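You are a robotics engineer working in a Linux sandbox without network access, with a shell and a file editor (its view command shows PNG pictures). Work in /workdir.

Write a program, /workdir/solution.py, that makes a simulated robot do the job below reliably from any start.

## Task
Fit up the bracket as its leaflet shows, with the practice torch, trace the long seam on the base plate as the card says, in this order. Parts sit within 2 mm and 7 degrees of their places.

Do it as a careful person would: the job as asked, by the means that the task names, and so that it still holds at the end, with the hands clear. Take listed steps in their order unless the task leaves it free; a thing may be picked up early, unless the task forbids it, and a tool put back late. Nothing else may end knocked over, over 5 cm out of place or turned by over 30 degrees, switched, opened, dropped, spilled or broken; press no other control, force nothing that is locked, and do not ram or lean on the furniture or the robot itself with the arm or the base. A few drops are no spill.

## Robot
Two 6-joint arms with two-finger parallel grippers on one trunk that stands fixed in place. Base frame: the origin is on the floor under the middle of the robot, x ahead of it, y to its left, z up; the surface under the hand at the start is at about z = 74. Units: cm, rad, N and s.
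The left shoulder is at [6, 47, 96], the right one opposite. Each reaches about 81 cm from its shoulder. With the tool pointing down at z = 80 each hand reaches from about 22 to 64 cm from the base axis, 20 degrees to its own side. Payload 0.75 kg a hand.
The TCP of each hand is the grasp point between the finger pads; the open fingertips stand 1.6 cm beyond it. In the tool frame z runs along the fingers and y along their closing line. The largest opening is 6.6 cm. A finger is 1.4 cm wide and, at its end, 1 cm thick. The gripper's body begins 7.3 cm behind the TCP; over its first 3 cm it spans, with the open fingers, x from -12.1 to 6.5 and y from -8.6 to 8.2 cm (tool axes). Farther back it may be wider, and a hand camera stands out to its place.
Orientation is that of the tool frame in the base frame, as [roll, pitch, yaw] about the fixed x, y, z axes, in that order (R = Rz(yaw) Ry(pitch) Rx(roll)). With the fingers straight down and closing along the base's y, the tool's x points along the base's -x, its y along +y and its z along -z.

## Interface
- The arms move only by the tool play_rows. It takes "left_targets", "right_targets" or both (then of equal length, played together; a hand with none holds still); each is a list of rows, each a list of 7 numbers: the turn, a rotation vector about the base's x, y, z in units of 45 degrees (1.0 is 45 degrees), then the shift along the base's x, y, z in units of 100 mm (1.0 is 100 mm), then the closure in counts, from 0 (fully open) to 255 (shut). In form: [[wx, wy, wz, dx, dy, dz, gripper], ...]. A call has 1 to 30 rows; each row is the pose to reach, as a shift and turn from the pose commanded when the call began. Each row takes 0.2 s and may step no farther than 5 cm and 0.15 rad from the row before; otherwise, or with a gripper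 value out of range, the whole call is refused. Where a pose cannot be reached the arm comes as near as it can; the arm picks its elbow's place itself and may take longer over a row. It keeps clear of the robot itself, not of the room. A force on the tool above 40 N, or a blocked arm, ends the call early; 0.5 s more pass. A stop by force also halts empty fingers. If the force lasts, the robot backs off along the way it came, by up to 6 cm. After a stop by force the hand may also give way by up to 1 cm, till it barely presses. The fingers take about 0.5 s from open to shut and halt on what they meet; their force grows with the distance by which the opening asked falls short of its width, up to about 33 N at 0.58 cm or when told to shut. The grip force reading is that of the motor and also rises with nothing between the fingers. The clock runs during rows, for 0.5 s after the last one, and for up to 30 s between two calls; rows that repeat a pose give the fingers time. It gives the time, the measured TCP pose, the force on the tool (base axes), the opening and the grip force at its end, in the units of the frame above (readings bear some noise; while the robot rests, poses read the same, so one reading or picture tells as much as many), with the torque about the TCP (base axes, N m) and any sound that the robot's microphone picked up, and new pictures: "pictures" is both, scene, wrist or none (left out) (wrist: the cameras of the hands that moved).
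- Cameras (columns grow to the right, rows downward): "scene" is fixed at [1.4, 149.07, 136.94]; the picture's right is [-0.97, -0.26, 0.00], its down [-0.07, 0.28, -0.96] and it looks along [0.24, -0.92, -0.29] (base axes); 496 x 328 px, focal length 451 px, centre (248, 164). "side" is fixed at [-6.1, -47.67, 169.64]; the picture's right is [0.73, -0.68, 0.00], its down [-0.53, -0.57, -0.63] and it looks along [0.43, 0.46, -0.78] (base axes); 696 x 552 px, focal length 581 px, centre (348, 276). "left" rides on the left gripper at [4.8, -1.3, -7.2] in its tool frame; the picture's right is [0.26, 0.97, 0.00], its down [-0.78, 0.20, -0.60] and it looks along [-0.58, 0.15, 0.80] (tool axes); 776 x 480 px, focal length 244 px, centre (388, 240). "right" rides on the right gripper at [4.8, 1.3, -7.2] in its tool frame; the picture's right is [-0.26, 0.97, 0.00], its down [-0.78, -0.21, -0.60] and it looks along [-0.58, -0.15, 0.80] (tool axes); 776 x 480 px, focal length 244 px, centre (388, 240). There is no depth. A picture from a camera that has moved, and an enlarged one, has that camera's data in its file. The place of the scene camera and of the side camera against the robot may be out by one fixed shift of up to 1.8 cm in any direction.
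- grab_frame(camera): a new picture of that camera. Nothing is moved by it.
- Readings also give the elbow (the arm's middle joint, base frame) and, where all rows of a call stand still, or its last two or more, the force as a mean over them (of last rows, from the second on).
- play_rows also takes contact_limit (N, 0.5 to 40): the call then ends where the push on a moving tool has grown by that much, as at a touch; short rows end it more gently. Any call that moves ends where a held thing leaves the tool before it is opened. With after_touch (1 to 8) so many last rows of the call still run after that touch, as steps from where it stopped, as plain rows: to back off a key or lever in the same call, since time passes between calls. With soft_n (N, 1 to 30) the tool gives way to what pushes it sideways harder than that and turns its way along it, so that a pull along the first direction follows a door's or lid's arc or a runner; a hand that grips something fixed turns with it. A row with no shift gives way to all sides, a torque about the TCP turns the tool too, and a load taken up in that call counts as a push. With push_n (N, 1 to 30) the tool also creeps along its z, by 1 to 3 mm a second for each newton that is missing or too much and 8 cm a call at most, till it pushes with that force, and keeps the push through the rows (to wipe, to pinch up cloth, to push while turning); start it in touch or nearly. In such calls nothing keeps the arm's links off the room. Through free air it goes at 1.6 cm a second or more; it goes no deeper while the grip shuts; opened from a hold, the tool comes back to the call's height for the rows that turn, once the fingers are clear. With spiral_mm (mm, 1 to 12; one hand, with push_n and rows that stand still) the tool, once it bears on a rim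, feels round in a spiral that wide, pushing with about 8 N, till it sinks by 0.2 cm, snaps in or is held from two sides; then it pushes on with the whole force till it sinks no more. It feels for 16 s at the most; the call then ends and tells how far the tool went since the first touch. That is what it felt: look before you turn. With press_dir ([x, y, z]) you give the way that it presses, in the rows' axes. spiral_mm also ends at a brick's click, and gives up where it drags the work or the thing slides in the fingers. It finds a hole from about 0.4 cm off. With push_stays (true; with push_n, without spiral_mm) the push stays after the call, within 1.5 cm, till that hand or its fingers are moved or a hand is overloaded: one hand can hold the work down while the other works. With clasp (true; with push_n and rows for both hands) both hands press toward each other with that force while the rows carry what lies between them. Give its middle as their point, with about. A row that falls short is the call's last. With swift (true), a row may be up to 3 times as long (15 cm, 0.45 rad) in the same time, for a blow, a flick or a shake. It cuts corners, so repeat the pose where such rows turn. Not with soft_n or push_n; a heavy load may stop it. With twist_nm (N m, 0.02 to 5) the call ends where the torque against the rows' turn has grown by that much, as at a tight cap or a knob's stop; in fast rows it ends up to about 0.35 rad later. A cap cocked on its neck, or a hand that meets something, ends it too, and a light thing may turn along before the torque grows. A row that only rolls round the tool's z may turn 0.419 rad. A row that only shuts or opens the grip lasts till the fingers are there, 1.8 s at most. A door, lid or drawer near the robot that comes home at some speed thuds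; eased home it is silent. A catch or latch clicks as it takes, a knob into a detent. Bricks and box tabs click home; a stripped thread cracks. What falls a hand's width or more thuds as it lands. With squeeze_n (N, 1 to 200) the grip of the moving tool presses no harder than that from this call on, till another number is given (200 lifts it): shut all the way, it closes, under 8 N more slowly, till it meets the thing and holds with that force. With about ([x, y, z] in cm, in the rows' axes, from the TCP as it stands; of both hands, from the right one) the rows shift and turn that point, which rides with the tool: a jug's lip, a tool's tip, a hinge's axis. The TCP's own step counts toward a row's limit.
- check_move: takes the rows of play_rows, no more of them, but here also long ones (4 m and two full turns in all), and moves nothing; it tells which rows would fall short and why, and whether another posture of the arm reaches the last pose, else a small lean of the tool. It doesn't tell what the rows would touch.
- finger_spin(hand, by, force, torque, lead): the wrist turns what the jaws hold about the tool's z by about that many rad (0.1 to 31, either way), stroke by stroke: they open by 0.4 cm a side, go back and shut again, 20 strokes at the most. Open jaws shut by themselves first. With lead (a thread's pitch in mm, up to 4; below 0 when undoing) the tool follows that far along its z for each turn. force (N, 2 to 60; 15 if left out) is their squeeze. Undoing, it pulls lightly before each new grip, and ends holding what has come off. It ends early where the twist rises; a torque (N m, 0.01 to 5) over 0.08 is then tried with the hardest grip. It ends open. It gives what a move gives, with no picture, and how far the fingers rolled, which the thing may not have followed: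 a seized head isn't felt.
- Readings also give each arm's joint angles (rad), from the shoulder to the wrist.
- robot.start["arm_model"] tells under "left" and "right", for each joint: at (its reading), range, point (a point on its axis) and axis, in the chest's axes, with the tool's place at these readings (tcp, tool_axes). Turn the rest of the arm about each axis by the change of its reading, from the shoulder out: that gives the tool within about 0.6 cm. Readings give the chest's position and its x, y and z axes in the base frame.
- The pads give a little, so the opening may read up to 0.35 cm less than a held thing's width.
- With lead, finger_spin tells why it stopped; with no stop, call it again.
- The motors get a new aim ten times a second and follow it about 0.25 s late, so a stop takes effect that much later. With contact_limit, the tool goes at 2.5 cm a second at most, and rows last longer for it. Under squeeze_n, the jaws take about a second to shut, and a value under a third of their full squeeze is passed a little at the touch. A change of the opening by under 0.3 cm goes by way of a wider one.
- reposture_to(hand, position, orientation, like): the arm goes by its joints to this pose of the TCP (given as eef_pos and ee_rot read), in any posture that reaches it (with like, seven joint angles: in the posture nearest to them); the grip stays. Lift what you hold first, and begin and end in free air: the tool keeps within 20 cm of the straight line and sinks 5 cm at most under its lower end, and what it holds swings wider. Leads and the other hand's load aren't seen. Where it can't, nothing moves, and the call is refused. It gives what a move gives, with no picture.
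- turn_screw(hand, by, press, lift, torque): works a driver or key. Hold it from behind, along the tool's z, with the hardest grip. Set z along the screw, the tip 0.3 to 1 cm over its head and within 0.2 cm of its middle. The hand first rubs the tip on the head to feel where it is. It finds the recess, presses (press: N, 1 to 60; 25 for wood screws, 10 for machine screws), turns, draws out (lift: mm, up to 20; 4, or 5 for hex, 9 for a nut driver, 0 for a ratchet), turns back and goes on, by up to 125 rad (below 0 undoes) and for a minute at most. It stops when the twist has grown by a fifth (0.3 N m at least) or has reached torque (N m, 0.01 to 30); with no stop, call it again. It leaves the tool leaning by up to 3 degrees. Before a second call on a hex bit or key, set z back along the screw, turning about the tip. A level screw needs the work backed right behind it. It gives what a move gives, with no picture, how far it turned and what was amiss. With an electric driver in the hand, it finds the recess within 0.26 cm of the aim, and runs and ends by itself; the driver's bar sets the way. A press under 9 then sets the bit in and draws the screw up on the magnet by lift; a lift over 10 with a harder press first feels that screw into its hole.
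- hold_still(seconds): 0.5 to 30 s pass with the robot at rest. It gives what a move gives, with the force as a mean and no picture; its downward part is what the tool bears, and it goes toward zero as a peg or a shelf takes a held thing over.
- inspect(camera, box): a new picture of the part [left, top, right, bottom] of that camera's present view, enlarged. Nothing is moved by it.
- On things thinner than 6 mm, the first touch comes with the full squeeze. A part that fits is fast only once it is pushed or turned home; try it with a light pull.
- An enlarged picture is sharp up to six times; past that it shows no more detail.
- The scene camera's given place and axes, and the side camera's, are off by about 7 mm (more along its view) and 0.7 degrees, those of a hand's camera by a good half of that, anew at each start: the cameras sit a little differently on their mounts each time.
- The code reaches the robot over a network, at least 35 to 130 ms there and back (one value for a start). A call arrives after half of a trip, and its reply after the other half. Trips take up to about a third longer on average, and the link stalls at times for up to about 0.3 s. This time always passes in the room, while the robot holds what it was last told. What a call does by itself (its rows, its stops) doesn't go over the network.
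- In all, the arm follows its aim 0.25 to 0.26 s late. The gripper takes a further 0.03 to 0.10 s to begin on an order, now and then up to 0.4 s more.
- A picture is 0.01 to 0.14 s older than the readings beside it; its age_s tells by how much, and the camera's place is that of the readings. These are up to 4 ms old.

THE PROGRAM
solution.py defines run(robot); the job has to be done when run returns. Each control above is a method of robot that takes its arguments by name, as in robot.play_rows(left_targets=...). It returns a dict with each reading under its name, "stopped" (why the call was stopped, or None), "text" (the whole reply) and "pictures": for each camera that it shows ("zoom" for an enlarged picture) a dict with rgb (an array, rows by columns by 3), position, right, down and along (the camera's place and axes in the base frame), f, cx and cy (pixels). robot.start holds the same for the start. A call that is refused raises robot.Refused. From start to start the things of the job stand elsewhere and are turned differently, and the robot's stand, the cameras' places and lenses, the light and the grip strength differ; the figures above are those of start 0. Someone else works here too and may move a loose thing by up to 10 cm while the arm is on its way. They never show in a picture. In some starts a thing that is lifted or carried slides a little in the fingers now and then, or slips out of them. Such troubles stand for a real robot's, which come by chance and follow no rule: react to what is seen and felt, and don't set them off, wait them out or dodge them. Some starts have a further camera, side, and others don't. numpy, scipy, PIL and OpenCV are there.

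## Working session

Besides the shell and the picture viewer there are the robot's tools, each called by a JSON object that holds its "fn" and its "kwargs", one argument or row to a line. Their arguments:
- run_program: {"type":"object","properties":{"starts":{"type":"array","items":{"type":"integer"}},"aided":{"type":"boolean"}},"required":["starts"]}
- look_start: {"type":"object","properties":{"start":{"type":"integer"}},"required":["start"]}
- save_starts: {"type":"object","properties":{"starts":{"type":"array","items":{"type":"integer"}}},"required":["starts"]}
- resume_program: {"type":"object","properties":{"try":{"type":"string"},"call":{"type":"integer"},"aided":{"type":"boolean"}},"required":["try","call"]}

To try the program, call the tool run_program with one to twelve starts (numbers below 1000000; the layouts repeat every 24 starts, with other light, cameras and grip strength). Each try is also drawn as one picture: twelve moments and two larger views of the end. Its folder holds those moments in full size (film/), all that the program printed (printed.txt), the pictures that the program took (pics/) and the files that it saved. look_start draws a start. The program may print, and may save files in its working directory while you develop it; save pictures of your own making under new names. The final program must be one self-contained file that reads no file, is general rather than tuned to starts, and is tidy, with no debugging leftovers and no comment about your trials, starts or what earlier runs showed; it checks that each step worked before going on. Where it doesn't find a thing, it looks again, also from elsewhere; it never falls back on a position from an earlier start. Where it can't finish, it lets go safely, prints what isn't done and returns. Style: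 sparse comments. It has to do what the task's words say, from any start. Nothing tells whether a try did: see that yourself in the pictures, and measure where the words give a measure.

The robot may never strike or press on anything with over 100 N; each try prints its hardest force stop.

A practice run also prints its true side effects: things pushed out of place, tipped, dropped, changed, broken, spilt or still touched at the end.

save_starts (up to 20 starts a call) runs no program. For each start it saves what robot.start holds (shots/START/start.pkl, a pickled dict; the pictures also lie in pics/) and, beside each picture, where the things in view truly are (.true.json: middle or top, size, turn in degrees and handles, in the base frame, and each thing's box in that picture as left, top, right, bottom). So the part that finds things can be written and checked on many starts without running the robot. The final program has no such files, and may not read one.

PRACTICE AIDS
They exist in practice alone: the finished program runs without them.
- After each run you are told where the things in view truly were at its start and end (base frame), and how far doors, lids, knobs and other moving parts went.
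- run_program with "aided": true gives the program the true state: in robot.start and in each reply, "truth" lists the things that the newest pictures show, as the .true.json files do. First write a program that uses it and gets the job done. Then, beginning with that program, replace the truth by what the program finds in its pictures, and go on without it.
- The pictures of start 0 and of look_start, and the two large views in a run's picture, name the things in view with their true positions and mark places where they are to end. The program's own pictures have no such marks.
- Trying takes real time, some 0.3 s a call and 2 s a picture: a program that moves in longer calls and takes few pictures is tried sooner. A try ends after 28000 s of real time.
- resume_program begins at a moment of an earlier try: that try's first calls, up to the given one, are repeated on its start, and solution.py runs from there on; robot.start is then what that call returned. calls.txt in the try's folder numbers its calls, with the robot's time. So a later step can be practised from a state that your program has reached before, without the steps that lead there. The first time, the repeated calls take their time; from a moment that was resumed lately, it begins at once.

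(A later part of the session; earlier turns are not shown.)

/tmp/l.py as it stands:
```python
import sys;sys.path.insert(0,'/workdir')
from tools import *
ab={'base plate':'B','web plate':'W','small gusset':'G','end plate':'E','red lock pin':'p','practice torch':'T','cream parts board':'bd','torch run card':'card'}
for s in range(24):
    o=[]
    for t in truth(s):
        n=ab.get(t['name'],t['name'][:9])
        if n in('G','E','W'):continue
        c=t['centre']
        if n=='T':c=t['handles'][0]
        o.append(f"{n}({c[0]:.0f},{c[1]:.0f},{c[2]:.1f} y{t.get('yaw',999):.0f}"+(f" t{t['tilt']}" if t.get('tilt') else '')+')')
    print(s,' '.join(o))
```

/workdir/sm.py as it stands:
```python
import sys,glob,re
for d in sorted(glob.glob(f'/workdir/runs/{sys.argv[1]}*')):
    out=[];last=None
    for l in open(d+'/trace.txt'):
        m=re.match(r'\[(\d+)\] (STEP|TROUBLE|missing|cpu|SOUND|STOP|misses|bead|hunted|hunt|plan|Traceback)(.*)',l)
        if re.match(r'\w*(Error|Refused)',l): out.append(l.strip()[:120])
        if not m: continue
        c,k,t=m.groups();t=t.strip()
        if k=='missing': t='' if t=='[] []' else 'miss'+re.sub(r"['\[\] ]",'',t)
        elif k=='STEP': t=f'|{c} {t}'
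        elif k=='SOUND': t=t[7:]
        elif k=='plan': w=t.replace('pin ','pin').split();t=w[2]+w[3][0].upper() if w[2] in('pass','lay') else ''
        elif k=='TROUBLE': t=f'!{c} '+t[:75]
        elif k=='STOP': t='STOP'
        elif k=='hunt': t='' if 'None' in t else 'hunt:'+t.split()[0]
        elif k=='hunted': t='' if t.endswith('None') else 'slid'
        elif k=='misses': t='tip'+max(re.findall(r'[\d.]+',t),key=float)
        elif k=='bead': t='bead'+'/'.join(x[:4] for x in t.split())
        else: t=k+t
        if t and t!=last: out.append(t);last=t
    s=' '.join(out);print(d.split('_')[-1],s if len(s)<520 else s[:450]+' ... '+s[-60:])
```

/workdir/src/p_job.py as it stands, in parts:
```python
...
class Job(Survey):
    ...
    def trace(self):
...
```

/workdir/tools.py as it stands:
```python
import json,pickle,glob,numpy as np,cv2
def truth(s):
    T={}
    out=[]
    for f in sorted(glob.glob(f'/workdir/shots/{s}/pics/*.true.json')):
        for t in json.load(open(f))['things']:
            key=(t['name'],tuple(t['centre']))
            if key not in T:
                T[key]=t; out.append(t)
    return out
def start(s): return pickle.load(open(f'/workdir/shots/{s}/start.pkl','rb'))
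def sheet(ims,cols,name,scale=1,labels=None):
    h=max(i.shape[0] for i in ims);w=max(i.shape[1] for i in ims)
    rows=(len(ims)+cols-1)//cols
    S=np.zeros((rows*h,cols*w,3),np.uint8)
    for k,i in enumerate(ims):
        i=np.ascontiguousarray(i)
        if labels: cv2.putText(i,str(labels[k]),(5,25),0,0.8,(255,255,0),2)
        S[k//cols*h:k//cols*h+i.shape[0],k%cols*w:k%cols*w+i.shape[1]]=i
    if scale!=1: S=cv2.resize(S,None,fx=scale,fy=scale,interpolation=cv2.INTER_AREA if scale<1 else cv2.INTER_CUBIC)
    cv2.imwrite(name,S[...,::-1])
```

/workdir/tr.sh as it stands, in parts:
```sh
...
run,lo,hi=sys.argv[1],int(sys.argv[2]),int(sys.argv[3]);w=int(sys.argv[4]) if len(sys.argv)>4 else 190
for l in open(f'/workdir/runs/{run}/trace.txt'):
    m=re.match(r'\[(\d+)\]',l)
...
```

{"fn": "run_program", "kwargs": {
  "starts": [2,9,13,14,15,16]
}}

```text
start 2: the program ran to its end; ended at 1320 s after 730 calls; force stops 0; side effects: none; picture: runs/030_start2/film.png
truly, at the start (base frame, cm): base plate middle [33.0, 23.1, 76.7], turned -90.0 degrees; web plate middle [54.5, 23.1, 77.9], turned -90.0 degrees; small gusset middle [44.0, 26.3, 77.5], turned 0.0 degrees; end plate middle [44.5, 19.9, 78.2], turned 0.0 degrees; red lock pin middle [49.3, 7.0, 74.9], turned 0.0 degrees; red lock pin middle [58.7, -10.6, 76.2], turned 36.0 degrees; practice torch middle [40.4, -11.6, 76.1], turned 72.0 degrees; cream parts board middle [42.5, 23.1, 75.7], turned -90.0 degrees; leaflet middle [78.2, 13.2, 87.3], turned -91.0 degrees
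truly, at the end (base frame, cm): base plate middle [51.6, -9.0, 77.1], turned -90.0 degrees; web plate middle [53.3, -8.6, 80.1], turned -90.0 degrees; small gusset middle [51.1, -3.2, 79.7], turned 0.0 degrees; end plate middle [51.7, -16.1, 80.4], turned -1.0 degrees; red lock pin middle [51.6, 0.7, 77.6], turned -126.0 degrees; red lock pin middle [51.6, -18.7, 77.6], turned 56.0 degrees; practice torch middle [34.5, -9.1, 75.5], turned 0.0 degrees; cream parts board middle [42.5, 23.1, 75.7], turned -90.0 degrees; teal mailer left inner wall middle [38.6, -58.4, 74.1], turned to -0.0 degrees (shut 90.0, open 0.0); teal mailer left wall top middle [38.6, -61.5, 74.1], turned to -0.0 degrees (shut 90.0, open 0.0); teal mailer left outer wall middle [38.6, -64.7, 74.1], turned to -0.0 degrees (shut 90.0, open 0.0)
truly, parts that move: teal mailer left inner wall turns from 90 (shut) to 0 (open) degrees: -0 at the start, -0 to -0 on the way, -0 at the end; teal mailer left wall top turns from 90 (shut) to 0 (open) degrees: -0 at the start, -0 to -0 on the way, -0 at the end; teal mailer left outer wall turns from 90 (shut) to 0 (open) degrees: -0 at the start, -0 to -0 on the way, -0 at the end; teal mailer left back ear turns from 90 (shut) to 0 (open) degrees: 0 at the start, 0 to 0 on the way, 0 at the end; teal mailer left lid wing turns from 90 (shut) to 0 (open) degrees: 0 at the start, 0 to 0 on the way, 0 at the end; teal mailer left front ear turns from 90 (shut) to 0 (open) degrees: -0 at the start, -0 to -0 on the way, -0 at the end

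start 9: the program ran to its end; ended at 1302 s after 700 calls; force stops 0; side effects: none; picture: runs/030_start9/film.png
truly, at the start (base frame, cm): base plate middle [40.6, 12.8, 76.7], turned -89.0 degrees; web plate middle [62.1, 13.2, 77.9], turned -89.0 degrees; small gusset middle [51.6, 16.2, 77.5], turned 1.0 degrees; end plate middle [52.2, 9.8, 78.2], turned 1.0 degrees; red lock pin middle [46.9, 22.9, 77.4], turned -65.0 degrees; red lock pin middle [30.8, 1.3, 76.2], turned -108.0 degrees; practice torch middle [56.8, -32.4, 75.5], turned -91.0 degrees; cream parts board middle [50.1, 13.0, 75.7], turned -89.0 degrees
truly, at the end (base frame, cm): base plate middle [56.6, -14.0, 77.1], turned -90.0 degrees; web plate middle [58.2, -13.6, 80.1], turned -90.0 degrees; small gusset middle [56.0, -8.2, 79.7], turned 0.0 degrees; end plate middle [56.6, -21.1, 80.4], turned 0.0 degrees; red lock pin middle [56.6, -4.3, 77.6], turned -140.0 degrees; red lock pin middle [56.6, -23.7, 77.6], turned -143.0 degrees; practice torch middle [31.2, -3.6, 75.5], turned 1.0 degrees; teal mailer left inner wall middle [43.6, -63.4, 74.1], turned to -0.0 degrees (shut 90.0, open 0.0)
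truly, parts that move: teal mailer left inner wall turns from 90 (shut) to 0 (open) degrees: -0 at the start, -0 to -0 on the way, -0 at the end; teal mailer left wall top turns from 90 (shut) to 0 (open) degrees: -0 at the start, -0 to -0 on the way, -0 at the end; teal mailer left lid wing turns from 90 (shut) to 0 (open) degrees: 0 at the start, 0 to 0 on the way, 0 at the end; teal mailer left back ear turns from 90 (shut) to 0 (open) degrees: 0 at the start, 0 to 0 on the way, 0 at the end; teal mailer left outer wall turns from 90 (shut) to 0 (open) degrees: -0 at the start, -0 to -0 on the way, -0 at the end; teal mailer left front ear turns from 90 (shut) to 0 (open) degrees: -0 at the start, -0 to -0 on the way, -0 at the end

start 13: the program ran to its end; ended at 1301 s after 711 calls; force stops 0; side effects: none; picture: runs/030_start13/film.png
truly, at the start (base frame, cm): base plate middle [36.4, -13.4, 74.3], turned -79.0 degrees; web plate middle [53.0, 11.9, 77.9], turned -93.0 degrees; small gusset middle [42.8, 15.7, 77.5], turned -3.0 degrees; end plate middle [42.9, 9.3, 78.2], turned -3.0 degrees; red lock pin middle [28.4, 2.2, 77.4], turned 180.0 degrees; red lock pin middle [60.8, 16.6, 76.2], turned 123.0 degrees; practice torch middle [43.3, -27.9, 75.8], turned 178.0 degrees; torch run card middle [77.4, -38.6, 87.3], turned -108.0 degrees
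truly, at the end (base frame, cm): base plate middle [51.6, -19.1, 77.1], turned -90.0 degrees; web plate middle [53.2, -18.6, 80.1], turned -90.0 degrees; small gusset middle [51.0, -13.2, 79.7], turned 0.0 degrees; end plate middle [51.5, -26.2, 80.4], turned 0.0 degrees; red lock pin middle [51.6, -28.7, 77.6], turned 71.0 degrees; red lock pin middle [51.6, -9.3, 77.6], turned 140.0 degrees; practice torch middle [43.3, -27.9, 75.8], turned 178.0 degrees
truly, parts that move: teal mailer left inner wall turns from 90 (shut) to 0 (open) degrees: -0 at the start, -0 to -0 on the way, -0 at the end; teal mailer left wall top turns from 90 (shut) to 0 (open) degrees: -0 at the start, -0 to -0 on the way, -0 at the end

start 14: the program ran to its end; ended at 765 s after 435 calls; force stops 0; side effects: none; picture: runs/030_start14/film.png
truly, at the start (base frame, cm): base plate middle [39.9, 3.9, 74.8], turned 23.0 degrees; web plate middle [58.5, 27.9, 77.9], turned -85.0 degrees; small gusset middle [47.8, 30.1, 77.5], turned 5.0 degrees; end plate middle [48.9, 23.8, 78.2], turned 5.0 degrees; red lock pin middle [57.9, 17.1, 76.1], turned -175.0 degrees; red lock pin middle [36.9, 15.1, 77.4], turned 136.0 degrees; practice torch middle [51.1, -36.4, 75.5], turned -76.0 degrees
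truly, at the end (base frame, cm): base plate middle [56.6, -4.0, 77.1], turned -90.0 degrees; web plate middle [57.2, 27.8, 77.7], turned -85.0 degrees; small gusset middle [47.8, 30.1, 77.5], turned 5.0 degrees; end plate middle [48.9, 23.8, 78.2], turned 5.0 degrees; red lock pin middle [56.6, 5.7, 77.6], turned -1.0 degrees; red lock pin middle [56.6, -13.7, 77.6], turned 130.0 degrees; practice torch middle [51.1, -36.4, 75.5], turned -76.0 degrees; teal mailer left inner wall middle [43.6, -53.4, 74.1], turned to -0.0 degrees (shut 90.0, open 0.0); cream parts board middle [46.6, 26.8, 75.7], turned -85.0 degrees; teal mailer left wall top middle [43.6, -56.5, 74.1], turned to -0.0 degrees (shut 90.0, open 0.0); teal mailer left front ear middle [35.7, -60.8, 74.1], turned to -0.0 degrees (shut 90.0, open 0.0); teal mailer left outer wall middle [43.6, -59.7, 74.1], turned to -0.0 degrees (shut 90.0, open 0.0)
truly, parts that move: teal mailer left inner wall turns from 90 (shut) to 0 (open) degrees: -0 at the start, -0 to -0 on the way, -0 at the end; teal mailer left wall top turns from 90 (shut) to 0 (open) degrees: -0 at the start, -0 to -0 on the way, -0 at the end; teal mailer left front ear turns from 90 (shut) to 0 (open) degrees: -0 at the start, -0 to -0 on the way, -0 at the end; teal mailer left outer wall turns from 90 (shut) to 0 (open) degrees: -0 at the start, -0 to -0 on the way, -0 at the end; teal mailer left back ear turns from 90 (shut) to 0 (open) degrees: 0 at the start, 0 to 0 on the way, 0 at the end; teal mailer left lid wing turns from 90 (shut) to 0 (open) degrees: 0 at the start, 0 to 0 on the way, 0 at the end; teal mailer lid turns from 90 (shut) to 0 (open) degrees: -0 at the start, -0 to -0 on the way, -0 at the end; teal mailer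 back wall turns from 90 (shut) to 0 (open) degrees: -0 at the start, -0 to -0 on the way, -0 at the end
Stopped: the right hand missed the web
Not done: web, gusset, end, seam

start 15: the program ran to its end; ended at 1623 s after 800 calls; force stops 0; side effects: none; picture: runs/030_start15/film.png
truly, at the start (base frame, cm): base plate middle [34.0, -2.7, 74.3], turned 54.0 degrees; web plate middle [55.6, 20.5, 77.9], turned -90.0 degrees; small gusset middle [45.1, 23.7, 77.5], turned 0.0 degrees; end plate middle [45.6, 17.3, 78.2], turned 0.0 degrees; red lock pin middle [63.6, 20.1, 76.2], turned -114.0 degrees; red lock pin middle [56.5, 6.4, 75.2], turned 114.0 degrees; practice torch middle [45.3, -36.7, 75.5], turned 169.0 degrees; torch run card middle [67.5, -30.2, 87.3], turned -113.0 degrees
truly, at the end (base frame, cm): base plate middle [51.6, -9.0, 77.1], turned -90.0 degrees; web plate middle [62.2, 24.9, 74.2], turned -92.0 degrees; small gusset middle [45.2, 23.9, 77.5], turned 0.0 degrees; end plate middle [45.7, 17.5, 78.2], turned 0.0 degrees; red lock pin middle [51.6, 0.7, 77.6], turned -145.0 degrees; red lock pin middle [51.6, -18.7, 77.6], turned 60.0 degrees; practice torch middle [45.3, -36.7, 75.5], turned 169.0 degrees; teal mailer left inner wall middle [38.6, -58.4, 74.1], turned to -0.0 degrees (shut 90.0, open 0.0); cream parts board middle [43.7, 20.7, 75.7], turned -90.0 degrees; teal mailer left wall top middle [38.6, -61.5, 74.1], turned to -0.0 degrees (shut 90.0, open 0.0); teal mailer left outer wall middle [38.6, -64.7, 74.1], turned to -0.0 degrees (shut 90.0, open 0.0); torch run card middle [67.5, -30.2, 87.3], turned -113.0 degrees; teal mailer left front ear middle [30.7, -65.8, 74.1], turned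 to -0.0 degrees (shut 90.0, open 0.0)
truly, parts that move: teal mailer left inner wall turns from 90 (shut) to 0 (open) degrees: -0 at the start, -0 to -0 on the way, -0 at the end; teal mailer left wall top turns from 90 (shut) to 0 (open) degrees: -0 at the start, -0 to -0 on the way, -0 at the end; teal mailer left outer wall turns from 90 (shut) to 0 (open) degrees: -0 at the start, -0 to -0 on the way, -0 at the end; teal mailer left front ear turns from 90 (shut) to 0 (open) degrees: -0 at the start, -0 to -0 on the way, -0 at the end; teal mailer left back ear turns from 90 (shut) to 0 (open) degrees: 0 at the start, 0 to 0 on the way, 0 at the end; teal mailer left lid wing turns from 90 (shut) to 0 (open) degrees: 0 at the start, 0 to 0 on the way, 0 at the end; teal mailer back wall turns from 90 (shut) to 0 (open) degrees: -0 at the start, -0 to -0 on the way, -0 at the end; teal mailer lid turns from 90 (shut) to 0 (open) degrees: -0 at the start, -0 to -0 on the way, -0 at the end
Stopped: the right hand missed the web
Not done: web, gusset, end, seam

start 16: the program ran to its end; ended at 1066 s after 581 calls; force stops 0; side effects: none; picture: runs/030_start16/film.png
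truly, at the start (base frame, cm): base plate middle [39.6, 6.6, 76.7], turned -88.0 degrees; web plate middle [61.1, 7.5, 77.9], turned -88.0 degrees; small gusset middle [50.5, 10.2, 77.5], turned 2.0 degrees; end plate middle [51.2, 3.9, 78.2], turned 2.0 degrees; red lock pin middle [42.2, -8.5, 76.2], turned -79.0 degrees; red lock pin middle [30.1, 1.0, 76.2], turned -142.0 degrees; practice torch middle [54.8, -30.6, 75.6], turned -122.0 degrees; cream parts board middle [49.1, 7.0, 75.7], turned -88.0 degrees; torch run card middle [77.4, -44.0, 87.3], turned -89.0 degrees
truly, at the end (base frame, cm): base plate middle [56.7, -24.0, 77.1], turned -90.0 degrees; web plate middle [58.3, -23.6, 80.1], turned -90.0 degrees; small gusset middle [56.1, -18.2, 79.7], turned 0.0 degrees; end plate middle [56.7, -31.1, 80.4], turned 0.0 degrees; red lock pin middle [56.6, -33.7, 77.6], turned -115.0 degrees; red lock pin middle [56.6, -14.3, 77.6], turned -167.0 degrees; practice torch middle [37.5, -25.1, 75.5], turned -1.0 degrees
truly, parts that move: teal mailer left inner wall turns from 90 (shut) to 0 (open) degrees: -0 at the start, -0 to -0 on the way, -0 at the end; teal mailer left wall top turns from 90 (shut) to 0 (open) degrees: -0 at the start, -0 to -0 on the way, -0 at the end
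```

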